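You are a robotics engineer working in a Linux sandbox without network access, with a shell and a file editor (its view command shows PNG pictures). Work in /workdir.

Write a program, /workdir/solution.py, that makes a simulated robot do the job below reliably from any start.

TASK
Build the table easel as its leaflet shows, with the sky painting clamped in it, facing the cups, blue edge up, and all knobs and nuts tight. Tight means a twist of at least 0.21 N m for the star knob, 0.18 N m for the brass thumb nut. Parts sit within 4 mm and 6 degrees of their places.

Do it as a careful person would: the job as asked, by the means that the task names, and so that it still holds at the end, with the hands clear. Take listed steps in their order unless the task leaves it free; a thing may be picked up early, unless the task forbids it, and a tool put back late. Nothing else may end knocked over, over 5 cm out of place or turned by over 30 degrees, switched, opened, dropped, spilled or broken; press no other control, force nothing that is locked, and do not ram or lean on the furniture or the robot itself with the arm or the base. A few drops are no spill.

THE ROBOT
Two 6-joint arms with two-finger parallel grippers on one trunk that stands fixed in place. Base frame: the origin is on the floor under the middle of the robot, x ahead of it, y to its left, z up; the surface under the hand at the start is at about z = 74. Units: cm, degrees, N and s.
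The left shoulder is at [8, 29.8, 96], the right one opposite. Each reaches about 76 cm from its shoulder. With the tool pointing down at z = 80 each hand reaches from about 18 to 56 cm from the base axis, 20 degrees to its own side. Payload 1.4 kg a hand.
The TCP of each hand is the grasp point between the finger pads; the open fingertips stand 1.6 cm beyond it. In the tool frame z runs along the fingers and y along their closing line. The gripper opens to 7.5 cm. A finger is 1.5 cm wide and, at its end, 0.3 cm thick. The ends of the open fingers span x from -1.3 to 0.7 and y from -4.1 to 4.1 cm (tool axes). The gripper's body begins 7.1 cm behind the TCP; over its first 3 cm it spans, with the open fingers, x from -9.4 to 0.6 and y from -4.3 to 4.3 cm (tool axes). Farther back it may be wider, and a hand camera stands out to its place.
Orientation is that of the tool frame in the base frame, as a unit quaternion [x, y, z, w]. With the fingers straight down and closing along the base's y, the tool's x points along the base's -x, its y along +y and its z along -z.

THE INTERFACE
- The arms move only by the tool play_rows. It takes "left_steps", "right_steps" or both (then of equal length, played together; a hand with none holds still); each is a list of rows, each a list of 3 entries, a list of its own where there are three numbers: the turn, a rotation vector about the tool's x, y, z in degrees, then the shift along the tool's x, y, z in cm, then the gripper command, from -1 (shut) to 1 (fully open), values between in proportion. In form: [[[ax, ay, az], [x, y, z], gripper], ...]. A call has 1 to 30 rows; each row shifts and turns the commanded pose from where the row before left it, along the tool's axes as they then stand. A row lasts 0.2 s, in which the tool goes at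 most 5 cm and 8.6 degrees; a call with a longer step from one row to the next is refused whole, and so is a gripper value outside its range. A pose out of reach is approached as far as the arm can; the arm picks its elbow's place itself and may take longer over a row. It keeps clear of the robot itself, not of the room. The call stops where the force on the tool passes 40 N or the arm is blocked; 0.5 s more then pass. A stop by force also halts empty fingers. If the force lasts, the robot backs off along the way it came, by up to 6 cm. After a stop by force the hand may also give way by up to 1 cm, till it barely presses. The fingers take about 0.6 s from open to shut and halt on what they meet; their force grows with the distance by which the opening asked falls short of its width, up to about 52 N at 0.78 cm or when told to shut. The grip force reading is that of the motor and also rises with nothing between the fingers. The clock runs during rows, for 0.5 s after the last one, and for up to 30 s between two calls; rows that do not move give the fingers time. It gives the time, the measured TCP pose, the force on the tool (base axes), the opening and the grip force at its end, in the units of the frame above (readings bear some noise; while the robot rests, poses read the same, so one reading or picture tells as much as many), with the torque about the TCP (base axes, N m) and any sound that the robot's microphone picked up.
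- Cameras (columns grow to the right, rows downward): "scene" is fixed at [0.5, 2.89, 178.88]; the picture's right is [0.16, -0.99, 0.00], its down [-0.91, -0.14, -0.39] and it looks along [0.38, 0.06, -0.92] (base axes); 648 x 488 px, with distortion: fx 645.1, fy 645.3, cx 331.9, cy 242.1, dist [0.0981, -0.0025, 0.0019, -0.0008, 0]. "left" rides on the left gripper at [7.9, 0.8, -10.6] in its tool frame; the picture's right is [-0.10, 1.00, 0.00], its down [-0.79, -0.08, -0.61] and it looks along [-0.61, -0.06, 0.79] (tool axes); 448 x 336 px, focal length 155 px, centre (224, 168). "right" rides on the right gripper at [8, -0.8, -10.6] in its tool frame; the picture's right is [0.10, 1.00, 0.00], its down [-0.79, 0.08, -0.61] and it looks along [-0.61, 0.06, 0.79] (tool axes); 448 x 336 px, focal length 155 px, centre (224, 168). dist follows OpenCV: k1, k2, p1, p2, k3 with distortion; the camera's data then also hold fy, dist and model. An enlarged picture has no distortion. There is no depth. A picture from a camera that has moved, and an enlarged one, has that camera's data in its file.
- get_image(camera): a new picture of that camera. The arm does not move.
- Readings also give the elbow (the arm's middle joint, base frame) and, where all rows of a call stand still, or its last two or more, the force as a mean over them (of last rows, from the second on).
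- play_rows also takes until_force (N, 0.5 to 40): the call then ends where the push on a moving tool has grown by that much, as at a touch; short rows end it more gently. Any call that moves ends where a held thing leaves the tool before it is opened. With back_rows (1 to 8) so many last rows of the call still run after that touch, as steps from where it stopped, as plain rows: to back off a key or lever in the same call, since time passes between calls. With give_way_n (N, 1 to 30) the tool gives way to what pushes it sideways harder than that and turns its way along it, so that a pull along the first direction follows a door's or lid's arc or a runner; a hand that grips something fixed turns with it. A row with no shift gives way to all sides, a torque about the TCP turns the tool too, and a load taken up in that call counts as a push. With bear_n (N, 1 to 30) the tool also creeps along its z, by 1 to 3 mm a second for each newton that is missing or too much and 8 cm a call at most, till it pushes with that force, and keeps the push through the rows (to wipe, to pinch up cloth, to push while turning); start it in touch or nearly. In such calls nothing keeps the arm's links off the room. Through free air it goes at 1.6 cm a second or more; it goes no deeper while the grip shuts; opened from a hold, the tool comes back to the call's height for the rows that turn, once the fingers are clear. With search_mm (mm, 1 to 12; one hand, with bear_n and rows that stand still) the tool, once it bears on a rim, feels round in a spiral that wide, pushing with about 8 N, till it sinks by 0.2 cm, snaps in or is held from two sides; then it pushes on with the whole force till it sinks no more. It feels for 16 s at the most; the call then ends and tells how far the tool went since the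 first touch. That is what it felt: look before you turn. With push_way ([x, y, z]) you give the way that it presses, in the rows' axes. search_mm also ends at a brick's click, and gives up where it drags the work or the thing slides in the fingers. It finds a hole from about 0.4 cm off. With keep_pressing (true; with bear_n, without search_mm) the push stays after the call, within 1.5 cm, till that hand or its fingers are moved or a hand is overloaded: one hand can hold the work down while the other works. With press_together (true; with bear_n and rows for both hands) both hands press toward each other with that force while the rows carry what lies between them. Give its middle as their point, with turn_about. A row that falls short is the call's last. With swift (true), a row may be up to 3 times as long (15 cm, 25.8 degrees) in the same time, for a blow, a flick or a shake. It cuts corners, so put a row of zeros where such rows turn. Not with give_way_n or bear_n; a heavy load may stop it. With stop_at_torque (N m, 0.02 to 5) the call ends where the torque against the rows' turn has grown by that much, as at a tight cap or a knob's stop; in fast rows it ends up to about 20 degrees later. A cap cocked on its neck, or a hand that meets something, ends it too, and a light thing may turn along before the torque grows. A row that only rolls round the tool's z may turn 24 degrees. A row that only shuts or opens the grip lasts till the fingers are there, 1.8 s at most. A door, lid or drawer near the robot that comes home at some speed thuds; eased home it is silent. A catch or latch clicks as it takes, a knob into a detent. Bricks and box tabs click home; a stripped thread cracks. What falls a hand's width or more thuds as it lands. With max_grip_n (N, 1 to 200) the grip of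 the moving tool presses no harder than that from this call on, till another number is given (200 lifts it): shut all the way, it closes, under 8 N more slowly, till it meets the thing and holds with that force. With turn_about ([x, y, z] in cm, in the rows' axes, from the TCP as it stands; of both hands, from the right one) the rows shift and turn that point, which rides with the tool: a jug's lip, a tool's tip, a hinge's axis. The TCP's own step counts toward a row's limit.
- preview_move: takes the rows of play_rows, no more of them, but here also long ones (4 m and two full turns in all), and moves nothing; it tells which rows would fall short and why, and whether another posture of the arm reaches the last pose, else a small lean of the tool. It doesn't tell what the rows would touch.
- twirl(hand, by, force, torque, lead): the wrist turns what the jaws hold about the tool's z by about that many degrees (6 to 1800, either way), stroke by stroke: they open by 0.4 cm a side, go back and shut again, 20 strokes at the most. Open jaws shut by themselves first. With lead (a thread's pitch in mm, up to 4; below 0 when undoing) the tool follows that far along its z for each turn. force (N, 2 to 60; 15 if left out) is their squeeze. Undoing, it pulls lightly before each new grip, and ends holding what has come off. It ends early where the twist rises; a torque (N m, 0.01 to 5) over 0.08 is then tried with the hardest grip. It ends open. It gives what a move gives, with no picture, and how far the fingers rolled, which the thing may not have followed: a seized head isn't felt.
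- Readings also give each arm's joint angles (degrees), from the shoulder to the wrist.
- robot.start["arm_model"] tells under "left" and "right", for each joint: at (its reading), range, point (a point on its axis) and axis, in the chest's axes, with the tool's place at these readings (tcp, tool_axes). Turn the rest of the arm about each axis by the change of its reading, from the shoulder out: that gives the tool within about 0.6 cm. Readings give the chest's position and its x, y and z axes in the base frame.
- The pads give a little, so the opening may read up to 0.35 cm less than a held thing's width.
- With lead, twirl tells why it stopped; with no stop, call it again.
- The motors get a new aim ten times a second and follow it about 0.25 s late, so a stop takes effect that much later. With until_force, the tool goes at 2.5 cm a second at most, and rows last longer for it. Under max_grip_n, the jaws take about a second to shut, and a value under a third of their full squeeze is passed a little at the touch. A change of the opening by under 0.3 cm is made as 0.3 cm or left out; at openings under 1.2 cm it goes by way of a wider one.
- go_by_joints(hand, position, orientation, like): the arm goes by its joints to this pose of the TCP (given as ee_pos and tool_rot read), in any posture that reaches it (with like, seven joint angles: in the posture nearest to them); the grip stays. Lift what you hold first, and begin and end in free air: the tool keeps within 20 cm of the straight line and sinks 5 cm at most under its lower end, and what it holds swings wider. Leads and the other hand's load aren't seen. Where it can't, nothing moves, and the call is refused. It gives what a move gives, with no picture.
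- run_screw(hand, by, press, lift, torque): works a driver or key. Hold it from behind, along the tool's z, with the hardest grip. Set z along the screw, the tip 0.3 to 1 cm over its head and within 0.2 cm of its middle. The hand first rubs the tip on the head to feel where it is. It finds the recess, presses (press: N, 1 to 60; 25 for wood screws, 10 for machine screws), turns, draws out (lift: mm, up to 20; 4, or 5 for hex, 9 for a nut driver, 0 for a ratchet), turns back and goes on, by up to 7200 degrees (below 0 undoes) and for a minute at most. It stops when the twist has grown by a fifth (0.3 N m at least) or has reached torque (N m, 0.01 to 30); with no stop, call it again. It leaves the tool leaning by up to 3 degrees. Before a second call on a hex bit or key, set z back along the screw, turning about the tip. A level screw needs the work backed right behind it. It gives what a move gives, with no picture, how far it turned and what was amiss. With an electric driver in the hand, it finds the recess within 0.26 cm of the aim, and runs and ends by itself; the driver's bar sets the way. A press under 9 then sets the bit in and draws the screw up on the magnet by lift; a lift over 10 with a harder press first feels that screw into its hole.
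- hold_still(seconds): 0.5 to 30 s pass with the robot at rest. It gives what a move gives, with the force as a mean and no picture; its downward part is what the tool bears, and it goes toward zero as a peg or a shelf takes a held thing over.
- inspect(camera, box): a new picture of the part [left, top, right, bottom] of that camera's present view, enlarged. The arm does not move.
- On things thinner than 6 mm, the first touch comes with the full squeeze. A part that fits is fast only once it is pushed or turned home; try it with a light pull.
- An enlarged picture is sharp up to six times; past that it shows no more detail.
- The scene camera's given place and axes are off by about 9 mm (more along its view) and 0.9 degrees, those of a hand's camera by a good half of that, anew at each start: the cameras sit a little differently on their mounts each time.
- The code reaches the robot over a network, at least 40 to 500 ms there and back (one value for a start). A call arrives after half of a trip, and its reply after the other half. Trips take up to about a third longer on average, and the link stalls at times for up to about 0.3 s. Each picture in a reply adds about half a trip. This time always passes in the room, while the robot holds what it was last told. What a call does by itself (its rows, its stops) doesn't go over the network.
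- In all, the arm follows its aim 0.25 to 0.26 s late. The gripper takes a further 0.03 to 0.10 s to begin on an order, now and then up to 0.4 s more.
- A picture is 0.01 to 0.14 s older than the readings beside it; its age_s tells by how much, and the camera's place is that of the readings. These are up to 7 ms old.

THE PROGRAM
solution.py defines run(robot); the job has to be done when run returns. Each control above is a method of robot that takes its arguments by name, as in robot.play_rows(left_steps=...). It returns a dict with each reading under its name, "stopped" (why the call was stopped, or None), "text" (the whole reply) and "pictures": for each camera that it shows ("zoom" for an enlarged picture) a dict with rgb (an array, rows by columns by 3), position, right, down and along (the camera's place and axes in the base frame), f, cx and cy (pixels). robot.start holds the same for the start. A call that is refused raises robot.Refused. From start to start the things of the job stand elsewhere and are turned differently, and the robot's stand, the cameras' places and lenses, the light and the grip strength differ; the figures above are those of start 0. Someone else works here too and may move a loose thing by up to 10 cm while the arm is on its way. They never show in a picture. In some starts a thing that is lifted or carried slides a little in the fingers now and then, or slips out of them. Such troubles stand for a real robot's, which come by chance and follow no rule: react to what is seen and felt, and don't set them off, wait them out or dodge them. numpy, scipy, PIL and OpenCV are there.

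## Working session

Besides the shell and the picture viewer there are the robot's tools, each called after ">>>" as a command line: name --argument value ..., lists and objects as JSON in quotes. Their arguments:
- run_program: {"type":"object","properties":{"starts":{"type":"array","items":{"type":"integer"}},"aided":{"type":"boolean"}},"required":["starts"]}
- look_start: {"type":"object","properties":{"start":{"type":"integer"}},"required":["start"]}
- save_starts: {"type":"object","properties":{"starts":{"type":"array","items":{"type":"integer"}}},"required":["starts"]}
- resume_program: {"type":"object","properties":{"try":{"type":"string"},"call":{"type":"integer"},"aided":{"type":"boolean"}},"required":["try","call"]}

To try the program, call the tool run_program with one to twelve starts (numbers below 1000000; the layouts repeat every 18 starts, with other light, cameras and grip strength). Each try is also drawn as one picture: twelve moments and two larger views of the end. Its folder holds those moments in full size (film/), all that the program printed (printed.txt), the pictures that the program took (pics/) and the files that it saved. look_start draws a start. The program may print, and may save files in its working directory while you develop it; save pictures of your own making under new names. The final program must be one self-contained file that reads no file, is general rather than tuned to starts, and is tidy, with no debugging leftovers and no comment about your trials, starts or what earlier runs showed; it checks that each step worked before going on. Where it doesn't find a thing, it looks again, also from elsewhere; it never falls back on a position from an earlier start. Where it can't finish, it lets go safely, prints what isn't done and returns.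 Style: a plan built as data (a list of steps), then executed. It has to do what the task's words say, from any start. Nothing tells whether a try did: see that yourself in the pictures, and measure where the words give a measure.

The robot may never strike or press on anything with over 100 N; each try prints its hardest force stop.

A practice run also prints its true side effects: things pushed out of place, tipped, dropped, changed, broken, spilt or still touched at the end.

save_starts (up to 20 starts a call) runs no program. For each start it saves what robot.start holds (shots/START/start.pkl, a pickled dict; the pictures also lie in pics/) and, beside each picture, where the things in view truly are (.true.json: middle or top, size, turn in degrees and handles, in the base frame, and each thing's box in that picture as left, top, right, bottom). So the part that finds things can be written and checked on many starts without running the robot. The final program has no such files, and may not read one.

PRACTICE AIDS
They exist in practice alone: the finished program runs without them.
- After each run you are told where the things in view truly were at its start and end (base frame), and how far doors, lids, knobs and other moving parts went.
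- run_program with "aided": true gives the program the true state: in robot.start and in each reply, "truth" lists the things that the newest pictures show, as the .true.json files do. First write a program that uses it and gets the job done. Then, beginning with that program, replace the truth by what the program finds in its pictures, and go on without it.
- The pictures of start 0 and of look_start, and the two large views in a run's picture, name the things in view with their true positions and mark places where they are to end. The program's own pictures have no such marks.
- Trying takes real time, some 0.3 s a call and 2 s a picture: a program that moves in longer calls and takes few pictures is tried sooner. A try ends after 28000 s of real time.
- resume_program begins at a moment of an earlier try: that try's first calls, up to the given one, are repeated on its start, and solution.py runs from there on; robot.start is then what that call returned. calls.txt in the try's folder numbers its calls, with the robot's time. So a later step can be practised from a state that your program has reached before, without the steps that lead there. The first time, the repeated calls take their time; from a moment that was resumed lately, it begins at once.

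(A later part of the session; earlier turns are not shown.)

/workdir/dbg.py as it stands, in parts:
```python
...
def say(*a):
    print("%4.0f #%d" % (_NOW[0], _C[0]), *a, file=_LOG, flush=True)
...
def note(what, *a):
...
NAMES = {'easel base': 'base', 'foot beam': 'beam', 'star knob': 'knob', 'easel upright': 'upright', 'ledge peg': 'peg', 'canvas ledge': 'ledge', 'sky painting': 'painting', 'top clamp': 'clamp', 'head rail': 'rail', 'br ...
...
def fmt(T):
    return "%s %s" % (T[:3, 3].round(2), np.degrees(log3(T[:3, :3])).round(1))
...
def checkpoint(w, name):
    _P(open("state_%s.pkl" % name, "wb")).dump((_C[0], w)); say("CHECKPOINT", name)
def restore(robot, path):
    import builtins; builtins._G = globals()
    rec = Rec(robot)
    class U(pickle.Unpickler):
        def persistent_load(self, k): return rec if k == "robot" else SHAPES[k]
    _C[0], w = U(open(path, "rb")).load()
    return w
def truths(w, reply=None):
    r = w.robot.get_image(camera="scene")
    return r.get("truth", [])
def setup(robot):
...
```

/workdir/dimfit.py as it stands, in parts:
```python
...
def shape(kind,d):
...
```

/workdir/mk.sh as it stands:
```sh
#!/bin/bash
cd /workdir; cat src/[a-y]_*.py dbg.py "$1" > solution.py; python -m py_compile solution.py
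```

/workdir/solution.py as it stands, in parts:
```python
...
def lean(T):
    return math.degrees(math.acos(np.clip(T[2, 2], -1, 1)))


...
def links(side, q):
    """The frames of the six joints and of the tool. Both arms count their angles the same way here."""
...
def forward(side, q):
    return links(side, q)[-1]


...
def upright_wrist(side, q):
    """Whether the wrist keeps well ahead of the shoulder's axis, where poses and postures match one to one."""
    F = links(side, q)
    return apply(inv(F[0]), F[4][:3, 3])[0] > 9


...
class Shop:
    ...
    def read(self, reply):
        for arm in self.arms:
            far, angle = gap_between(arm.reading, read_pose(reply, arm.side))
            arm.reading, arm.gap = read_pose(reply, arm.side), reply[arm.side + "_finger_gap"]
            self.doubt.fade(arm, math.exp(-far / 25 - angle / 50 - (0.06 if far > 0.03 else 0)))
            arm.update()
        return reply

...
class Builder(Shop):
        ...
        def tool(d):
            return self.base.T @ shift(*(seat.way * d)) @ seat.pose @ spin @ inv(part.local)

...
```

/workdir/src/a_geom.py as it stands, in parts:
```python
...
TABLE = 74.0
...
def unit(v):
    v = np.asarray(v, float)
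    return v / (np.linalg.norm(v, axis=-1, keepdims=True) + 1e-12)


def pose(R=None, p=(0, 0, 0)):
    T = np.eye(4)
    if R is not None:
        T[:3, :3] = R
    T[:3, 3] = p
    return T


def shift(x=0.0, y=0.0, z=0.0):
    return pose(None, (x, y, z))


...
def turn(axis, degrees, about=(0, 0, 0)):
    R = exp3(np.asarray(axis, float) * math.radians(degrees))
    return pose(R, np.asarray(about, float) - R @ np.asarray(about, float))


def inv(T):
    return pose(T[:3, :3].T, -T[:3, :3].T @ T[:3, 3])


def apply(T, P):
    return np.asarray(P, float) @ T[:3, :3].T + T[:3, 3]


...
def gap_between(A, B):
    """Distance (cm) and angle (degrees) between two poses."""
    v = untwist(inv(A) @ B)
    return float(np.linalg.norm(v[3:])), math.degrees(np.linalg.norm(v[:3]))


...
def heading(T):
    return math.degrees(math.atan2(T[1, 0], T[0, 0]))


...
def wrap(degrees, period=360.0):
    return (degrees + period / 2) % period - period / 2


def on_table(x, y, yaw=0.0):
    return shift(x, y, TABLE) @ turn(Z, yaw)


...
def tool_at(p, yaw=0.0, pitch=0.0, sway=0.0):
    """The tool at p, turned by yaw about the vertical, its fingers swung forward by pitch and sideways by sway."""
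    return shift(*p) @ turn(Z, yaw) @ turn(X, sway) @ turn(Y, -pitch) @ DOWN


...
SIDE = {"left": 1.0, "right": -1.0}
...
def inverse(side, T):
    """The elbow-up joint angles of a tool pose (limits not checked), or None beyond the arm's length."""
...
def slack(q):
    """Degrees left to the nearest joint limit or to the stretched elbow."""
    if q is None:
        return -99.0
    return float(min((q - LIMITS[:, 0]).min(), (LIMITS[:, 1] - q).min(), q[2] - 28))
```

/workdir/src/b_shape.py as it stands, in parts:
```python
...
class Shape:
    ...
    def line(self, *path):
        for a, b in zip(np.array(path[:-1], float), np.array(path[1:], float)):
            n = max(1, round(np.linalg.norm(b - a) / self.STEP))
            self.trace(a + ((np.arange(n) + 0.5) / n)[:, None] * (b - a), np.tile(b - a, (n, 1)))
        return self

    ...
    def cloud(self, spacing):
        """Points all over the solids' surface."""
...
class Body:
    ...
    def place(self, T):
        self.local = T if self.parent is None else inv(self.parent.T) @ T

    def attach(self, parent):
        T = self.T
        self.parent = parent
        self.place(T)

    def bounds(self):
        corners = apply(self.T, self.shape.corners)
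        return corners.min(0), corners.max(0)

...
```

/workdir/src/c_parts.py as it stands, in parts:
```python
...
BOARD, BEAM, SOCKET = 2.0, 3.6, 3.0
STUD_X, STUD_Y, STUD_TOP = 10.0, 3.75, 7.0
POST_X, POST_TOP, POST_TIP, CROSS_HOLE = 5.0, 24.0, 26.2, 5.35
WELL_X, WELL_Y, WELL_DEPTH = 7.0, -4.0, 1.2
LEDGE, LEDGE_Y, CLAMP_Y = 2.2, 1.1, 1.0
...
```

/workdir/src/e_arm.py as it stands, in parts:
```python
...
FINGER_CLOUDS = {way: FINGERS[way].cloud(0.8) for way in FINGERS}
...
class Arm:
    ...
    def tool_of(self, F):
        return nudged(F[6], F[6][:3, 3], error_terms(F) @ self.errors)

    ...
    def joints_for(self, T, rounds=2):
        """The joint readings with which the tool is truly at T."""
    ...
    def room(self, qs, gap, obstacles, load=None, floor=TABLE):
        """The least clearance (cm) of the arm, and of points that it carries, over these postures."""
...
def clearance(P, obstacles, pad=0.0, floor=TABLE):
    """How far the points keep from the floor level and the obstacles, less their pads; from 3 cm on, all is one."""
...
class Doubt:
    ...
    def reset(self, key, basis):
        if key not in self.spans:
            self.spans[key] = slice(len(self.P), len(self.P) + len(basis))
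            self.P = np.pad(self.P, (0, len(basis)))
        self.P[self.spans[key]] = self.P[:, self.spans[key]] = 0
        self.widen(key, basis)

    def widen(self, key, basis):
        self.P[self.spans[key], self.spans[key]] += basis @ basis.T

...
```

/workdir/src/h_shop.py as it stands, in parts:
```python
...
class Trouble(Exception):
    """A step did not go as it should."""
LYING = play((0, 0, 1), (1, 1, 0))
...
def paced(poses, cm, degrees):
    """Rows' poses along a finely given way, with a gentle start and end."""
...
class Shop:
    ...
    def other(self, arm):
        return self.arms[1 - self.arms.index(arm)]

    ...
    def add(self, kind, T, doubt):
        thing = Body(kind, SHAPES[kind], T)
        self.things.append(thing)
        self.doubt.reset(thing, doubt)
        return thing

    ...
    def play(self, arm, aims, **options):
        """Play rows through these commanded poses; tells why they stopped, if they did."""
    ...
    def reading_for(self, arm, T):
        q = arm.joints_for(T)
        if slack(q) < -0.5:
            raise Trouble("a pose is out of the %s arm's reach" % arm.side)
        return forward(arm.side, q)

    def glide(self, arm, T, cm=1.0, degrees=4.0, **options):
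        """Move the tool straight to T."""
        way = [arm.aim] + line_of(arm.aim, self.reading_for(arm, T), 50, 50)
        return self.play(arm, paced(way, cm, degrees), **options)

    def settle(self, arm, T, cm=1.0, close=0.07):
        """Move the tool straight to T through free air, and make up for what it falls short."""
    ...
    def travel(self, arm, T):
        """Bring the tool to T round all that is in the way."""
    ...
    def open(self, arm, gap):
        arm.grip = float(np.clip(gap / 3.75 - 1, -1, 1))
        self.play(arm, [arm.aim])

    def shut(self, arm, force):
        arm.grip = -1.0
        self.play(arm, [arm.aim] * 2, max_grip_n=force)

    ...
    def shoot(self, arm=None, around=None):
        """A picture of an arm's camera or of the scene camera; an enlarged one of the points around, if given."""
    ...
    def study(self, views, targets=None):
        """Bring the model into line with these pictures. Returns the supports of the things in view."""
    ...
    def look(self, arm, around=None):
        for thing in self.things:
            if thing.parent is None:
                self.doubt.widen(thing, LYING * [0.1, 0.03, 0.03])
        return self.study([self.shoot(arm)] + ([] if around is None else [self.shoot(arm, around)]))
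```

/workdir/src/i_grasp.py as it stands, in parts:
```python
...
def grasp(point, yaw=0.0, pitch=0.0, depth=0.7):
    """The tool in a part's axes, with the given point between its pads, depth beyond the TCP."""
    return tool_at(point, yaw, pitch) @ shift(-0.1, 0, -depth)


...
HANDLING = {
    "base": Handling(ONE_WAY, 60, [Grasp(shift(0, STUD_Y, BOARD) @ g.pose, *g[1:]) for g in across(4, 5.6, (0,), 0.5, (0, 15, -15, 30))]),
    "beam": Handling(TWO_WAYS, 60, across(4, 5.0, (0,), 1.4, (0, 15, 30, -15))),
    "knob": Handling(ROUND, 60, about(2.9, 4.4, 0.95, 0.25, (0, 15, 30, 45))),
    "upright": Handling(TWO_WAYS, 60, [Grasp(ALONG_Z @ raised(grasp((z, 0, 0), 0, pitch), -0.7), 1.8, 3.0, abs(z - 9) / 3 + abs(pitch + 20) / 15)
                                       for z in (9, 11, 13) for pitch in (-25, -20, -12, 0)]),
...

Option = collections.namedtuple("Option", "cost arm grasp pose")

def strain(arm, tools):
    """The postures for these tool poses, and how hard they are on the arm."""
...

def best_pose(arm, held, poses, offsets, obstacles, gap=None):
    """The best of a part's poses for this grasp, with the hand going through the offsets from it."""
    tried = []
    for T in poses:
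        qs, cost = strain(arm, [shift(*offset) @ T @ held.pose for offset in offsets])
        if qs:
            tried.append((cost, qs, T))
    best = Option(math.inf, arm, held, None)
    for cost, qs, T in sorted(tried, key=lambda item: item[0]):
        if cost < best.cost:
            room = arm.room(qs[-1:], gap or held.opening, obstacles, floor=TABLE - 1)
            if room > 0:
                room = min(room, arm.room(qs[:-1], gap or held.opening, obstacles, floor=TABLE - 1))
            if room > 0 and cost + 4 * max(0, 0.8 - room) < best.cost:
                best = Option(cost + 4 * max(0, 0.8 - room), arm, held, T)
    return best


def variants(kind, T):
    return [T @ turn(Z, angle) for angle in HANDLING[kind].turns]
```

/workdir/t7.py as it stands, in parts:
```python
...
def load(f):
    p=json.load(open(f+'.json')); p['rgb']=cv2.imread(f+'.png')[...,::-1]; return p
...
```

```bash
cd /workdir; grep -E "stroke|height|stop_at|until|CHECK|Trace|Error" runs/018_start12/log.txt | cut -c1-260 | head -36
```

```text
  77 #58   play l 8 {'until_force': 8} [44.38 16.53 78.74] F [-2.9, 1.5, 0.1] M [0.05, 0.02, 0.01] gap 3.94 
 120 #101   play l 4 {'until_force': 5} [44.61 26.36 82.36] F [-0.1, 0.2, 1.7] M [-0.02, 0.08, -0.02] gap 3.06 
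 120 #103 height 1.1743559113373863
 120 #103 CHECKPOINT knob
 122 #104   play l 4 {'stop_at_torque': 0.3} [44.64 26.4  82.48] F [5.1, -0.3, -0.8] M [0.0, 0.06, 0.03] gap 3.06 
 122 #104 stroke 0 None [ 0.   -0.1   1.26] [  0.1  -0.2 -19.7]
 124 #109 height 1.0077169068113108 base [40.59 16.61 74.  ] [ -0.   -0.  -91.4] [('easel base', [40.6, 16.6, 77.5], -91.0, 0), ('star knob', [44.6, 26.5, 81.1], 8.0, 0), ('star knob', [29.3, 17.0, 74.7], 69.0, 0)]
 134 #117   play l 4 {'stop_at_torque': 0.3} [44.78 26.46 82.12] F [3.0, -0.7, -2.0] M [-0.17, -0.25, 0.05] gap 3.06 
 134 #117 stroke 1 None [-0.14  0.05  0.9 ] [  0.2   0.  -19. ]
 136 #122 height 0.7168195430336226 base [40.58 16.62 74.  ] [ -0.   -0.  -91.3] [('easel base', [40.6, 16.6, 77.5], -91.0, 0), ('star knob', [44.6, 26.5, 81.1], -2.0, 0), ('star knob', [29.3, 17.0, 74.7], 69.0, 0)]
 145 #130   play l 4 {'stop_at_torque': 0.3} [44.72 26.33 81.92] F [2.8, -0.7, -0.6] M [-0.04, -0.22, 0.07] gap 3.06 
 145 #130 stroke 2 None [-0.02  0.03  0.7 ] [  0.2   0.1 -19.2]
 147 #135 height 0.697860962334417 base [40.58 16.62 74.  ] [ -0.   -0.  -91.3] [('easel base', [40.6, 16.6, 77.5], -91.0, 0), ('star knob', [44.5, 26.5, 81.1], -11.0, 0), ('star knob', [29.3, 17.0, 74.7], 69.0, 0)]
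 156 #143   play l 4 {'stop_at_torque': 0.3} [44.7  26.32 81.88] F [3.1, -0.3, -1.6] M [-0.11, -0.19, 0.04] gap 3.09 
 156 #143 stroke 3 None [-0.04  0.03  0.67] [  0.2  -0.1 -19.2]
 159 #148 height 0.6840072855568025 base [40.6  16.63 74.  ] [ -0.   -0.  -91.3] [('easel base', [40.6, 16.6, 77.5], -91.0, 0), ('star knob', [44.5, 26.5, 81.1], -20.0, 0), ('star knob', [29.3, 17.0, 74.7], 69.0, 0)]
 169 #158   play l 4 {'stop_at_torque': 0.3} [44.77 26.4  81.86] F [5.8, -1.5, -1.6] M [0.04, 0.07, 0.06] gap 3.06 
 169 #158 stroke 4 None [-0.01  0.08  0.64] [  0.3  -0.2 -19.2]
 172 #163 height 0.6920899378145577 base [40.64 16.65 74.  ] [ -0.   -0.  -91.5] [('easel base', [40.6, 16.6, 77.5], -91.0, 0), ('star knob', [44.6, 26.5, 81.1], -30.0, 0), ('star knob', [29.3, 17.0, 74.7], 69.0, 0)]
 183 #173   play l 4 {'stop_at_torque': 0.3} [44.75 26.37 82.  ] F [4.8, 0.4, -2.4] M [-0.04, 0.25, 0.01] gap 3.03 
 183 #173 stroke 5 None [-0.01  0.01  0.79] [  0.3   0.2 -19.6]
 185 #178 height 0.7102520169578668 base [40.61 16.65 74.  ] [ -0.   -0.  -91.4] [('easel base', [40.6, 16.6, 77.5], -91.0, 0), ('star knob', [44.6, 26.5, 81.1], -39.0, 0), ('star knob', [29.3, 17.0, 74.7], 69.0, 0)]
 195 #187   play l 4 {'stop_at_torque': 0.3} [44.74 26.32 81.88] F [4.0, -0.9, -0.1] M [-0.15, -0.07, 0.1] gap 3.09 
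 195 #187 stroke 6 None [-0.01 -0.02  0.66] [  0.3  -0.1 -19.2]
 198 #192 height 0.6642864380164326 base [40.62 16.66 74.  ] [ -0.   -0.  -91.5] [('easel base', [40.6, 16.6, 77.5], -91.0, 0), ('star knob', [44.6, 26.5, 81.1], -48.0, 0), ('star knob', [29.3, 17.0, 74.7], 69.0, 0)]
 209 #202   play l 4 {'stop_at_torque': 0.3} [44.78 26.42 81.91] F [1.8, -0.4, -2.2] M [0.03, -0.13, 0.11] gap 3.06 
 209 #202 stroke 7 None [-0.03  0.03  0.71] [  0.4   0.2 -19.4]
 211 #207 height 0.6888433081762741 base [40.62 16.68 74.  ] [ -0.   -0.  -91.5] [('easel base', [40.6, 16.7, 77.5], -91.0, 0), ('star knob', [44.6, 26.6, 81.1], -58.0, 0), ('star knob', [29.3, 17.0, 74.7], 69.0, 0)]
 222 #217   play l 4 {'stop_at_torque': 0.3} [44.8  26.39 81.79] F [5.4, -0.8, -2.3] M [0.0, 0.27, 0.07] gap 3.03 
 222 #217 stroke 8 None [-0.03  0.1   0.61] [  0.3  -0.  -19.6]
 226 #222 height 0.6610397348972299 base [40.63 16.69 74.  ] [ -0.   -0.  -91.6] [('easel base', [40.6, 16.7, 77.5], -92.0, 0), ('star knob', [44.6, 26.6, 81.1], -67.0, 0), ('star knob', [29.3, 17.0, 74.7], 69.0, 0)]
 237 #232   play l 4 {'stop_at_torque': 0.3} [44.76 26.44 81.9 ] F [-1.9, 0.0, -4.3] M [0.07, -0.05, 0.04] gap 3.09 
 237 #232 stroke 9 None [-0.08 -0.02  0.71] [  0.2   0.1 -19.4]
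 239 #237 height 0.6995901142776404 base [40.6 16.7 74. ] [ -0.   -0.  -91.4] [('easel base', [40.6, 16.7, 77.5], -91.0, 0), ('star knob', [44.6, 26.6, 81.1], -76.0, 0), ('star knob', [29.3, 17.0, 74.7], 69.0, 0)]
 249 #245   play l 4 {'stop_at_torque': 0.3} [44.7  26.38 82.03] F [-2.5, -0.2, -3.0] M [0.03, -0.08, 0.05] gap 3.09 
 249 #245 stroke 10 None [-0.04 -0.02  0.82] [  0.2   0.2 -19. ]
```

```bash
cd /workdir; cat > src/j_work.py <<'E'


# ---------------------------------------------------------------- handling the parts

Seat = collections.namedtuple("Seat", "kind pose way depth posts")
LIFT = [4.5 * Z, 2 * Z, 0 * Z]
IN_HAND = play((0.6, 1.5, 0.6), (0.15, 0.06, 0.15))
FOOT = BOARD + BEAM - SOCKET


def reach_of(body, margin=0.6):
    """The corners of a box round the body."""
    lo, hi = body.bounds()
    return box_corners(lo - margin, hi + margin)


def box_corners(lo, hi):
    return np.array(list(itertools.product(*zip(lo, hi))))


def is_small(part):
    return np.ptp(part.shape.corners, axis=0).max() < 6


class Builder(Shop):

    def __init__(self, robot):
        super().__init__(robot)
        self.base, self.posts = None, {}

    def park(self, arm):
        self.travel(arm, tool_at((17, 50 * SIDE[arm.side], 104), yaw=55 * SIDE[arm.side]))

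    def engage(self, arm):
        if abs(self.other(arm).tool.T[1, 3]) < 45:
            self.park(self.other(arm))

    def fixed_things(self, but=()):
        return [thing for thing in self.things if thing not in but] + self.fixtures

    def site(self, seat, out=0.0):
        """Where the seat's part belongs when it is this far out of its seat, going by how the uprights truly stand."""
        T = shift(*(seat.way * out)) @ seat.pose
        height = min(T[2, 3] - FOOT, POST_TIP)
        posts = [(k, self.posts[k]) for k in seat.posts if k in self.posts]
        if posts:
            off = np.array([apply(post.local, (0, 0, height)) - (k * POST_X, STUD_Y, FOOT + height) for k, post in posts])
            yaw = math.degrees((off[1, 1] - off[0, 1]) / (2 * POST_X)) if len(off) == 2 else wrap(heading(posts[0][1].local), 180)
            T = shift(*off.mean(0)) @ turn(Z, yaw, (np.mean(seat.posts) * POST_X, STUD_Y, 0)) @ T
        return self.base.T @ T

    def way_in(self, seat):
        way = self.base.T[:3, :3] @ seat.way
        return [way * d for d in np.linspace(seat.depth + 1.2, 0, 3 + int(seat.depth / 5))]

    def choose(self, part, seat):
        best = (math.inf, None, None)
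        obstacles = self.fixed_things([part])
        for arm, held in itertools.product(self.arms, HANDLING[part.kind].grasps):
            if held.cost < best[0]:
                pick = best_pose(arm, held, variants(part.kind, part.T), LIFT, obstacles)
                if held.cost + pick.cost < best[0]:
                    put = best_pose(arm, held, variants(part.kind, self.site(seat)), self.way_in(seat), obstacles, held.width + 0.8)
                    if held.cost + pick.cost + put.cost < best[0]:
                        best = (held.cost + pick.cost + put.cost, pick, put)
        return best

    def clasp(self, arm, part, held):
        self.shut(arm, HANDLING[part.kind].squeeze)
        if abs(arm.gap - held.width + 0.1) > 0.45:
            raise Trouble("the fingers did not close on the %s" % part.kind)
        part.parent, part.local, arm.load = arm.tool, inv(held.pose), part
        self.doubt.reset(part, IN_HAND)

    def pick(self, part, option):
        arm, held = option.arm, option.grasp
        G = inv(part.T) @ option.pose @ held.pose
        self.engage(arm)
        self.open(arm, held.opening)
        self.travel(arm, shift(z=4.5) @ part.T @ G)
        for height in (4.5, 1.8):
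            self.settle(arm, shift(z=height) @ part.T @ G, close=0.2)
            shares = self.look(arm, reach_of(part) if is_small(part) and height < 3 else None)
            if shares.get(part, (0, 0))[0] < 0.45:
                raise Trouble("the %s is not where it was" % part.kind)
        self.settle(arm, shift(z=1.2) @ part.T @ G, close=0.15)
        self.settle(arm, part.T @ G, 0.5)
        self.clasp(arm, part, held)
        self.glide(arm, shift(z=4.5) @ arm.tool.T)
        self.look(arm, reach_of(part) if is_small(part) else None)
        note("lifted", fmt(held.pose @ part.local))

    def align(self, arm, goal, around=None, close=0.1):
        """Bring the held part to the pose that goal() tells, looking till the pictures agree."""
        part = arm.load
        for _ in range(3):
            self.settle(arm, goal() @ inv(part.local), close=0.7 * close)
            self.look(arm, around and around())
            far, angle = gap_between(part.T, goal())
            note("align", fmt(inv(goal()) @ part.T))
            if far < close and angle < 6 * close:
                return
        self.settle(arm, goal() @ inv(part.local), close=0.7 * close)

    def out_of(self, seat, part):
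        return float((inv(self.base.T)[:3, :3] @ (part.T - self.site(seat))[:3, 3]) @ seat.way)

    def advance(self, arm, poses, cm=0.5, **options):
        """Carry the held part through these poses, keeping the lead that the command has over the tool."""
        lead = inv(self.reading_for(arm, poses[0] @ inv(arm.load.local))) @ arm.aim
        aims = [self.reading_for(arm, T @ inv(arm.load.local)) @ lead for T in poses]
        return self.play(arm, paced(aims, cm, 7.0), **options)

    def insert(self, arm, seat, spin):
        part = arm.load

        def goal(out):
            return self.site(seat, out) @ spin

        def mouth():
            return box_corners(*(apply(self.site(seat, seat.depth), (0, 0, 0)) + k * MOUTH[part.kind] for k in (-1, 1)))

        self.travel(arm, goal(seat.depth + 1.2) @ inv(part.local))
        self.doubt.widen(part, IN_HAND)
        around = mouth if part.kind in MOUTH else None
        self.align(arm, lambda: goal(seat.depth + 1.2), around, 0.25)
        self.align(arm, lambda: goal(seat.depth + 0.35), around)
        outs = [seat.depth + 0.35, max(-0.3, seat.depth - 0.7)]
        self.advance(arm, [goal(out) for out in outs], 0.25)
        note("entry", outs[1], self.out_of(seat, part), fmt(inv(goal(0)) @ part.T))
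        if outs[1] > -0.3:
            self.advance(arm, [goal(out) for out in np.linspace(outs[1], -0.3, 2 + int(seat.depth / 2))], until_force=12)
        note("home", self.out_of(seat, part), fmt(inv(goal(0)) @ part.T))
        self.look(arm, around and around())
        note("seen", self.out_of(seat, part), fmt(inv(goal(0)) @ part.T))

    def release(self, arm, gap, parent, T, doubt):
        part = arm.load
        self.open(arm, gap)
        arm.load, part.parent = None, parent
        part.place(T)
        self.doubt.reset(part, doubt)

    def withdraw(self, arm, far=4.0):
        """Draw the open hand off along the freest line."""
        T, best = arm.tool.T, (-math.inf, None)
        for way in (Z, -T[:3, 2], unit(Z - T[:3, 2]), -unit(T[:3, 2] * (1, 1, 0))):
            qs = [arm.joints_for(shift(*(way * d)) @ T, 1) for d in np.linspace(0, far, 5)[1:]]
            if min(map(slack, qs)) > 1:
                rooms = [arm.room([q], arm.gap, self.obstacles(arm), floor=TABLE - 1) for q in qs]
                best = max(best, (min(rooms) + 0.2 * rooms[-1], tuple(way)))
        if best[1] is None or self.glide(arm, shift(*(far * np.array(best[1]))) @ T):
            raise Trouble("the %s hand can't draw back" % arm.side)

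    def best_stroke(self, seat, part):
        """The arm, grasp and range of turn that serve best for turning a knob or nut on its stud."""
        best, obstacles, angles = (0, None), self.fixed_things([part]), np.arange(0, 360, 10)
        for arm, held in itertools.product(self.arms, HANDLING[part.kind].grasps):
            free = []
            for angle in angles:
                qs, _ = strain(arm, [self.site(seat, out) @ turn(Z, angle) @ held.pose for out in (0.1, 2.5)])
                free.append(bool(qs) and slack(qs[0]) > 7 and arm.room(qs, held.opening, obstacles) > 0.1)
            for first in range(len(angles)):
                n = len(list(itertools.takewhile(bool, np.roll(free, -first))))
                span = min(10 * (n - 1), 170)
                worth = span / (1 + 0.15 * held.cost) + n / 10
                if span >= 30 and worth > best[0]:
                    middle = angles[first] + 5 * (n - 1)
                    best = (worth, (arm, held, middle + span / 2, middle - span / 2))
        if best[1] is None:
            raise Trouble("no hand can turn the %s" % part.kind)
        return best[1]

    def tighten(self, seat, part):
        arm, held, start, end = self.best_stroke(seat, part)
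        note("stroke", arm.side, fmt(held.pose), start, end)

        def at(angle, up=0.0):
            return self.site(seat, self.out_of(seat, part) + up) @ turn(Z, angle)

        self.engage(arm)
        self.open(arm, held.opening)
        self.travel(arm, at(start, 2.5) @ held.pose)
        self.look(arm, reach_of(part, 2))
        stops = 0
        for stroke in range(60):
            self.settle(arm, at(start) @ held.pose, close=0.15)
            self.study([self.shoot(arm, reach_of(part, 3))])
            self.settle(arm, at(start) @ held.pose, close=0.1)
            out = self.out_of(seat, part)
            self.clasp(arm, part, held)
            angles = np.linspace(start, end, 2 + int((start - end) / 10))
            stopped = self.advance(arm, [self.site(seat, out + (angle - start) / 3000) @ turn(Z, angle) for angle in angles],
                                   2.0, stop_at_torque=0.3)
            reached = end + wrap(heading(inv(self.site(seat)) @ part.T) - end - 120) + 120
            note("turned", stroke, round(out, 2), round(start - reached), stopped, fmt(self.base.T), [t["centre"] + [t["yaw"]] for t in truths(self) if NAMES[t["name"]] == part.kind])
            self.release(arm, held.opening, self.base, self.site(seat, out), play(0, (0.02, 0.02, 0.1)))
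            self.doubt.widen(self.base, LYING * (0.5, 0.1, 0.1))
            stops += bool(stopped)
            if stops == 2:
                break
            aims = [self.reading_for(arm, at(angle) @ held.pose) for angle in np.linspace(reached, start, 20)]
            self.play(arm, paced([arm.aim] + aims, 3, 8))
        self.withdraw(arm)


MOUTH = {"knob": 3.0, "nut": 2.5, "peg": 2.5, "upright": 3.0, "cup": 3.5}
PEG_Z = FOOT + CROSS_HOLE
LEDGE_Z = PEG_Z + 0.7
CANVAS_Z = LEDGE_Z + LEDGE
SEATS = [Seat("beam", shift(0, STUD_Y, BOARD), Z, STUD_TOP - BOARD, ())]
SEATS += [Seat("knob", shift(k * STUD_X, STUD_Y, BOARD + BEAM), Z, STUD_TOP - BOARD - BEAM, ()) for k in (-1, 1)]
SEATS += [Seat("upright", shift(k * POST_X, STUD_Y, FOOT), Z, SOCKET, ()) for k in (1, -1)]
SEATS += [Seat("peg", shift(k * POST_X, STUD_Y + 1.5, PEG_Z) @ turn(X, 90), -Y, 2.4, (k,)) for k in (1, -1)]
SEATS += [Seat("ledge", shift(0, STUD_Y - LEDGE_Y, LEDGE_Z), Z, FOOT + POST_TIP - LEDGE_Z, (-1, 1)),
          Seat("painting", shift(0, STUD_Y - 1.9, CANVAS_Z), Z, 1.8, (-1, 1)),
          Seat("clamp", shift(0, STUD_Y - CLAMP_Y, CANVAS_Z + 12.3), Z, FOOT + POST_TIP - CANVAS_Z - 12.3, (-1, 1)),
          Seat("rail", shift(0, STUD_Y, FOOT + POST_TOP), Z, POST_TIP - POST_TOP, (-1, 1))]
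SEATS += [Seat("nut", shift(k * POST_X, STUD_Y, FOOT + POST_TOP + 1.2), Z, POST_TIP - POST_TOP - 1.2, (k,)) for k in (-1, 1)]
SEATS += [Seat("cup", shift(k * WELL_X, WELL_Y, BOARD - WELL_DEPTH), Z, WELL_DEPTH, ()) for k in (-1, 1)]
E
cat > exp5.py <<'E'
RESUME = None
UPTO = 5
def do(w, n):
    seat = SEATS[n]
    loose = [t for t in w.things if t.kind == seat.kind and t.parent is None]
    c, pick, put, part = min([w.choose(p, seat) + (p,) for p in loose], key=lambda o: o[0])
    say("choose", seat.kind, c, pick.arm.side, fmt(pick.grasp.pose))
    w.pick(part, pick); arm = pick.arm
    spin = inv(w.site(seat)) @ put.pose
    rest = {"knob": 0.7, "nut": 0.5}.get(seat.kind, 0)
    w.insert(arm, seat._replace(pose=shift(z=rest) @ seat.pose, depth=seat.depth - rest), spin)
    doubt = play((1, 1, 1), (.03, .03, .3)) if seat.kind == "upright" else play(0.5, (.1, .1, .3))
    w.release(arm, min(pick.grasp.opening, pick.grasp.width + 1.2), w.base, w.site(seat, w.out_of(seat, part)) @ spin, doubt)
    w.doubt.widen(w.base, LYING * (0.5, 0.1, 0.1))
    w.withdraw(arm); w.look(arm)
    if seat.kind == "upright": w.posts[int(np.sign(seat.pose[0, 3]))] = part
    say("seated", seat.kind, fmt(inv(seat.pose @ spin) @ part.local), [(t["centre"], t["yaw"], t["tilt"]) for t in truths(w) if NAMES[t["name"]] in (seat.kind, "base")])
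    if rest: w.tighten(seat, part)
def run(robot):
  try:
    w = restore(robot, "/workdir/runs/%s/state_%d.pkl" % RESUME) if RESUME else setup(robot)
    for n in range(RESUME[1] if RESUME else 0, UPTO):
        checkpoint(w, n); do(w, n)
    checkpoint(w, UPTO)
  except Exception:
    say(traceback.format_exc())
E
./mk.sh exp5.py; cat > lg.sh <<'E'
#!/bin/bash
# lg.sh [run] [pattern to drop] : the log of a run, without plays and studies
d=$(ls -d /workdir/runs/${1:-*}* | tail -1); grep -vE "  (${2:-play|study})" $d/log.txt | cut -c1-${W:-200}
E
chmod +x lg.sh
```

```text
(no output)
```

>>> run_program --starts '[12]' --aided true

```text
start 12: the program ran to its end; ended at 0 s after 0 calls; force stops 0; side effects: none; picture: runs/019_start12/film.png
truly, at the start (base frame, cm): easel base middle [40.6, 16.6, 77.5], turned -91.0 degrees; foot beam middle [22.0, 17.4, 75.8], turned -90.0 degrees; easel upright middle [41.8, 34.0, 74.9], turned -88.0 degrees; ledge peg middle [60.2, -1.2, 76.4], turned 69.0 degrees; dipper cup middle [25.9, -18.6, 75.7], turned 143.0 degrees; easel upright middle [35.6, 38.2, 74.9], turned -90.0 degrees; ledge peg middle [58.4, 4.7, 76.4], turned -95.0 degrees; dipper cup middle [36.3, -25.4, 75.7], turned 110.0 degrees; canvas ledge middle [35.6, 43.6, 76.0], turned 0.0 degrees; sky painting middle [49.1, -12.6, 81.3], turned -92.0 degrees; top clamp middle [39.5, -11.3, 75.1], turned 82.0 degrees; head rail middle [24.4, -5.4, 74.6], turned -92.0 degrees; star knob middle [31.4, -3.9, 74.7], turned 71.0 degrees; brass thumb nut middle [55.0, 15.6, 74.7], turned 171.0 degrees; star knob middle [29.3, 17.0, 74.7], turned 69.0 degrees; brass thumb nut middle [52.1, 2.7, 74.7], turned 126.0 degrees
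truly, at the end (base frame, cm): easel base middle [40.6, 16.6, 77.5], turned -91.0 degrees; foot beam middle [22.0, 17.4, 75.8], turned -90.0 degrees; easel upright middle [41.8, 34.0, 74.9], turned -88.0 degrees; ledge peg middle [60.2, -1.2, 76.4], turned 69.0 degrees; dipper cup middle [25.9, -18.6, 75.7], turned 143.0 degrees; easel upright middle [35.6, 38.2, 74.9], turned -90.0 degrees; ledge peg middle [58.4, 4.7, 76.4], turned -95.0 degrees; dipper cup middle [36.3, -25.4, 75.7], turned 110.0 degrees; canvas ledge middle [35.6, 43.6, 76.0], turned 0.0 degrees; sky painting middle [49.1, -12.6, 81.3], turned -92.0 degrees; top clamp middle [39.5, -11.3, 75.1], turned 82.0 degrees; head rail middle [24.4, -5.4, 74.6], turned -92.0 degrees; star knob middle [31.4, -3.9, 74.7], turned 71.0 degrees; brass thumb nut middle [55.0, 15.6, 74.7], turned 171.0 degrees; star knob middle [29.3, 17.0, 74.7], turned 69.0 degrees; brass thumb nut middle [52.1, 2.7, 74.7], turned 126.0 degrees
```

```bash
cd /workdir; ./lg.sh
```

```text
   0 #0 Traceback (most recent call last):
  File "solution.py", line 1419, in run
    w = restore(robot, "/workdir/runs/%s/state_%d.pkl" % RESUME) if RESUME else setup(robot)
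                                                                                ~~~~~^^^^^^^
  File "solution.py", line 1392, in setup
    w.park(L)
    ~~~~~~^^^
  File "solution.py", line 1123, in park
    self.travel(arm, tool_at((17, 50 * SIDE[arm.side], 104), yaw=55 * SIDE[arm.side]))
    ~~~~~~~~~~~^^^^^^^^^^^^^^^^^^^^^^^^^^^^^^^^^^^^^^^^^^^^^^^^^^^^^^^^^^^^^^^^^^^^^^^
  File "solution.py", line 928, in travel
    goal = inverse(arm.side, self.reading_for(arm, T))
                             ~~~~~~~~~~~~~~~~^^^^^^^^
  File "solution.py", line 903, in reading_for
    raise Trouble("a pose is out of the %s arm's reach" % arm.side)
<run_path>.Trouble: a pose is out of the left arm's reach
```

```bash
cd /workdir; python - <<'E'
exec(open('dev.py').read())
for q in [(75,-5,85,80,0,0),(70,0,80,70,0,0),(65,5,80,75,0,0),(80,-10,85,75,0,0)]:
    F=links('left',np.array(q,float)); print(q,fmt(F[-1]) if 0 else F[-1][:3,3],F[4][:3,3],lean(F[-1]),upright_wrist('left',q))
E
cat > fake.py <<'E'
"""python fake.py layouts... : runs solution.py on a kinematic robot whose world is the program's own model"""
import sys,os,pickle,json,time,numpy as np
def run(s,code):
    os.makedirs('/workdir/tmp/fake%d'%s,exist_ok=True); os.chdir('/workdir/tmp/fake%d'%s)
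    G={'__name__':'sol'}; exec(compile(code,'solution.py','exec'),G); G['Rec']=lambda r:r; G['checkpoint']=lambda *a:None; G['truths']=lambda *a:[]
    R=G['Rotation']
    class Fake:
        Refused=type('Refused',(Exception,),{})
        def __init__(f):
            f.start=pickle.load(open('/workdir/shots/%d/start.pkl'%s,'rb')); T={}
            for c in ['scene','left','right']:
                for t in json.load(open(f'/workdir/shots/{s}/pics/000_{c}.true.json'))['things']: T[(t['name'],tuple(t['centre']))]=t
            f.start['truth']=list(T.values()); f.r={k:v for k,v in f.start.items() if k not in('pictures','truth')}; f.T={h:G['read_pose'](f.start,h) for h in('left','right')}; f.n=0
        def play_rows(f,**k):
            G['_C'][0]+=1; f.r['stopped']=None; f.r['text']=''
            for h in f.T:
                for a,b,g in k.get(h+'_steps',[]):
                    assert np.linalg.norm(a)<8.61 and np.linalg.norm(b)<5,(a,b)
                    f.T[h]=f.T[h]@G['twist'](np.r_[np.radians(a),b]); f.r[h+'_finger_gap']=3.75*(1+g) if g>-1 else G['W'].__dict__.get('width',0); f.r['time']+=.2
                f.r[h+'_ee_pos']=f.T[h][:3,3].round(4).tolist(); f.r[h+'_tool_rot']=R.from_matrix(f.T[h][:3,:3]).as_quat().tolist()
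            if 'stop_at_torque' in k: f.r['stopped']='torque'
            return dict(f.r)
    S=G['Shop']; B=G['Builder']; init=S.__init__; clasp=B.clasp
    def spy(self,robot): G['W']=self; init(self,robot)
    def fclasp(self,arm,part,held,*a,**k): self.width=held.width; return clasp(self,arm,part,held,*a,**k)
    S.__init__=spy; B.clasp=fclasp; S.shoot=lambda *a,**k:None
    S.study=lambda self,views,targets=None,**k:{t:(1.0,100) for t in self.things}
    if 'fake_hook' in G: G['fake_hook']()
    t=time.time(); G['run'](Fake()); G['_LOG'].close()
    L=open('log.txt').read().split('\n'); print('==',s,'%.0fs'%(time.time()-t))
    keep=os.environ.get('K','choose|stroke|relay|Trouble|Error|File|base')
    import re; print('\n'.join(l[:170] for l in L if re.search(keep,l) and '  play' not in l and 'turned' not in l))
if __name__=='__main__':
    code=open('/workdir/solution.py').read()
    for s in sys.argv[1:]: run(int(s),code)
E
python - <<'E'
s=open('/workdir/src/j_work.py').read()
s=s.replace("""        self.travel(arm, tool_at((17, 50 * SIDE[arm.side], 104), yaw=55 * SIDE[arm.side]))""","""        self.travel(arm, forward(arm.side, (70 * SIDE[arm.side], 0, 82, 75, 0, 0)))""")
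open('/workdir/src/j_work.py','w').write(s)
E
sed -i 's/^UPTO = 5/UPTO = 15/' exp5.py; ./mk.sh exp5.py; python fake.py 12
```

```text
(75, -5, 85, 80, 0, 0) [ 12.95  55.95 108.38] [ 12.55  54.45 125.51] 160.00000000000003 True
(70, 0, 80, 70, 0, 0) [ 17.39  61.28 109.55] [ 15.85  57.05 126.15] 150.0 True
(65, 5, 80, 75, 0, 0) [ 19.64  59.25 106.33] [ 18.98  57.84 123.46] 160.00000000000003 True
(80, -10, 85, 75, 0, 0) [ 10.82  57.31 111.12] [ 10.03  52.88 127.73] 150.0 True
== 12 2s
  28 #10 choose beam 3.023294336110361 left [0.1  0.   2.95] [  0. 180.   0.]
  43 #23 choose knob 1.037885313115364 left [0.1 0.  1.8] [  0. 180.   0.]
  59 #36 stroke left [0.1 0.  1.8] [  0. 180.   0.] 530.0 360.0
  81 #47 choose knob 1.5178493586790451 left [0.1 0.  1.8] [  0. 180.   0.]
  97 #60 stroke left [-0.1   0.    1.93] [  0. 165.   0.] 500.0 330.0
 117 #71 choose upright 1.7434110456826133 left [ 0.   -0.74  9.33] [-83.7  83.7  58.6]
  File "solution.py", line 1421, in run
  File "solution.py", line 1405, in do
    say("choose", seat.kind, c, pick.arm.side, fmt(pick.grasp.pose))
AttributeError: 'NoneType' object has no attribute 'arm'
```

```bash
cd /workdir; python - <<'E'
s=open('src/i_grasp.py').read()
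s=s.replace("1.8, 3.0, abs(z - 9)","1.8, 2.6, abs(z - 9)").replace("0, pitch), -0.7), 1.8","0, pitch), -0.55), 1.8")
old=s[s.index("def best_pose("):s.index("def variants(")]
new='''def best_pose(arm, held, poses, offsets, obstacles, gap=None):
    """The best of a part's poses for this grasp, with the hand going through the offsets from it."""
    tried, gap = [], gap or held.opening
    for T in poses:
        qs, cost = strain(arm, [shift(*offset) @ T @ held.pose for offset in offsets])
        if qs:
            tried.append((cost, qs, T))
    best = Option(math.inf, arm, held, None)
    for cost, qs, T in sorted(tried, key=lambda item: item[0]):
        if cost < best.cost:
            room = arm.room(qs[-1:], gap, obstacles, floor=TABLE - 1)
            if room > -NUDGE:
                room = min(room, arm.room(qs[:-1], gap, obstacles, floor=TABLE - 1))
            cost += 4 * max(0, 0.8 - room)
            if cost < best.cost and (room > 0 or room > -NUDGE and only_nudges(arm, qs, gap, obstacles)):
                best = Option(cost, arm, held, T)
    return best


def only_nudges(arm, qs, gap, obstacles):
    """Whether the fingertips go free, so that their sloping backs at most edge a loose part aside."""
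    firm = [body for body in obstacles if body.parent or body.kind not in YIELDING]
    tips = np.vstack([cloud[cloud[:, 2] > 0.8] + (0, way * gap / 2, 0) for way, cloud in FINGER_CLOUDS.items()])
    tips = np.vstack([apply(arm.tool_of(links(arm.side, q)), tips) for q in qs])
    return clearance(tips, obstacles, floor=0) > 0.15 and arm.room(qs, gap, firm, floor=TABLE - 1) > 0


'''
s=s.replace(old,new).replace('Option = collections','NUDGE, YIELDING = 0.9, ("beam", "upright", "ledge", "clamp", "rail", "knob", "nut", "cup")\nOption = collections')
open('src/i_grasp.py','w').write(s)
E
./mk.sh exp5.py; python fake.py 12 3 9 16 | grep -v File
```

```text
== 12 2s
  28 #10 choose beam 3.023294336110361 left [0.1  0.   2.95] [  0. 180.   0.]
  43 #23 choose knob 1.037885313115364 left [0.1 0.  1.8] [  0. 180.   0.]
  59 #36 stroke left [0.1 0.  1.8] [  0. 180.   0.] 530.0 360.0
  81 #47 choose knob 1.5178493586790451 left [0.1 0.  1.8] [  0. 180.   0.]
  97 #60 stroke left [-0.1   0.    1.93] [  0. 165.   0.] 500.0 330.0
 117 #71 choose upright 1.6714774960648886 left [ 0.   -0.89  9.33] [-83.7  83.7  58.6]
 138 #85 choose upright 7.225855457708121 left [ 0.   -0.89  9.33] [-83.7  83.7  58.6]
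    say("choose", seat.kind, c, pick.arm.side, fmt(pick.grasp.pose))
AttributeError: 'NoneType' object has no attribute 'arm'
== 3 1s
  27 #10 choose beam 0.8843676025313665 left [-0.1   0.    2.95] [180.  -0.   0.]
  42 #23 choose knob 3.0789869097775453 left [-0.29  0.    1.94] [  0. 150.   0.]
  59 #36 stroke left [0.1 0.  1.8] [  0. 180.   0.] 525.0 355.0
    say("choose", seat.kind, c, pick.arm.side, fmt(pick.grasp.pose))
AttributeError: 'NoneType' object has no attribute 'arm'
== 9 3s
  27 #10 choose beam 0.9400501318346475 left [0.1  0.   2.95] [  0. 180.   0.]
  43 #23 choose knob 1.591275396746458 left [0.1 0.  1.8] [  0. 180.   0.]
  59 #36 stroke left [0.1 0.  1.8] [  0. 180.   0.] 525.0 355.0
  80 #47 choose knob 4.338670126273709 right [-0.46  0.    1.84] [  0. 135.   0.]
 102 #61 stroke left [-0.1   0.    1.93] [  0. 165.   0.] 500.0 330.0
 132 #73 choose upright 1.6193908676783484 left [ 0.   -0.89  9.24] [-78.   78.   63.2]
 153 #87 choose upright 5.44747356819295 left [ 0.   -0.89 13.24] [-78.   78.   63.2]
 177 #101 choose peg 1.6160927455531275 left [0.46 0.   4.44] [  -0. -150.   -0.]
    say("choose", seat.kind, c, pick.arm.side, fmt(pick.grasp.pose))
AttributeError: 'NoneType' object has no attribute 'arm'
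== 16 5s
  27 #10 choose beam 0.46238548205871033 left [0.1  0.   2.95] [  0. 180.   0.]
  43 #23 choose knob 1.2168391243977412 left [0.1 0.  1.8] [  0. 180.   0.]
  58 #36 stroke left [0.1 0.  1.8] [  0. 180.   0.] 525.0 355.0
  80 #47 choose knob 2.148300176608336 left [-0.1   0.    1.93] [  0. 165.   0.]
  94 #60 stroke left [0.1 0.  1.8] [  0. 180.   0.] 495.0 325.0
 116 #71 choose upright 1.8367462529922278 left [ 0.   -0.89  9.24] [-78.   78.   63.2]
 137 #85 choose upright 6.487963668624897 left [ 0.   -0.89 13.33] [-83.7  83.7  58.6]
 161 #99 choose peg 5.675816818028131 left [0.46 0.   4.44] [  -0. -150.   -0.]
 189 #115 choose peg 7.258565655252861 left [0.46 0.   4.44] [  -0. -150.   -0.]
    raise Trouble("there is no free way for the %s arm" % arm.side)
sol.Trouble: there is no free way for the left arm
```

```bash
cd /workdir; cat > t16.py <<'E'
exec(open('dev.py').read())
import pickle
st=pickle.load(open('shots/12/start.pkl','rb'))
class R: start=st
w=Builder(R()); L,Rr=w.arms
w.base=w.add('base',on_table(39,15,-90),LYING)
for seat in SEATS:
    obstacles=w.fixed_things()
    out=[]
    for arm in w.arms:
        for i,held in enumerate(HANDLING[seat.kind].grasps):
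            o=best_pose(arm,held,variants(seat.kind,w.site(seat)),w.way_in(seat),obstacles,held.width+.8)
            if o.cost<99:
                q=inverse(arm.side,o.pose@held.pose); out.append('%s%d:%.1f'%(arm.side[0],i,o.cost+held.cost))
    print(seat.kind,' '.join(out))
    b=w.add(seat.kind,w.site(seat),LYING); b.attach(w.base)
E
python t16.py
```

```text
beam l0:0.3 l1:1.0 l2:1.7 l3:2.5 l4:0.3 l5:1.0 l6:1.7 l7:2.5
knob l0:2.2 l1:3.3 l2:4.3 l3:5.3 r3:8.0
knob l0:2.7 l1:3.2 l2:4.2 l3:5.3 r0:4.1 r1:3.3 r2:4.2 r3:5.2
upright l0:0.8 l1:0.5 l2:1.9 l4:1.5 l5:1.2 l6:1.9 l8:2.2 l9:1.9 l10:2.5 r0:1.1 r1:0.8 r2:1.4 r4:1.8 r5:1.4 r6:2.0 r7:3.5 r8:2.4 r9:2.1 r10:2.7 r11:3.8
upright l0:1.4 l1:1.7 l2:5.0 l4:1.9 l5:2.2 l6:3.7 l8:2.3 l9:2.6 l10:4.2 r0:1.7 r1:0.9 r2:1.7 r4:2.9 r5:1.6 r6:2.4 r7:3.6 r8:4.5 r9:2.4 r10:3.0 r11:4.3
peg l0:1.2 l1:1.8 l2:4.4 r0:1.3 r1:1.9 r2:2.7
peg l0:1.6 l1:3.0 r0:1.4 r1:2.0 r2:3.0
ledge r1:4.9
painting l0:3.6 l1:5.6 l6:7.1 r8:2.5 r9:3.1
clamp l3:8.9
rail l3:6.6 l15:6.6
nut l0:2.9 l1:2.7 l2:3.3
nut l0:3.4 l1:2.7 l2:3.4 r2:3.5
cup l1:4.4 r1:4.0
cup l1:3.0 r1:3.2
```

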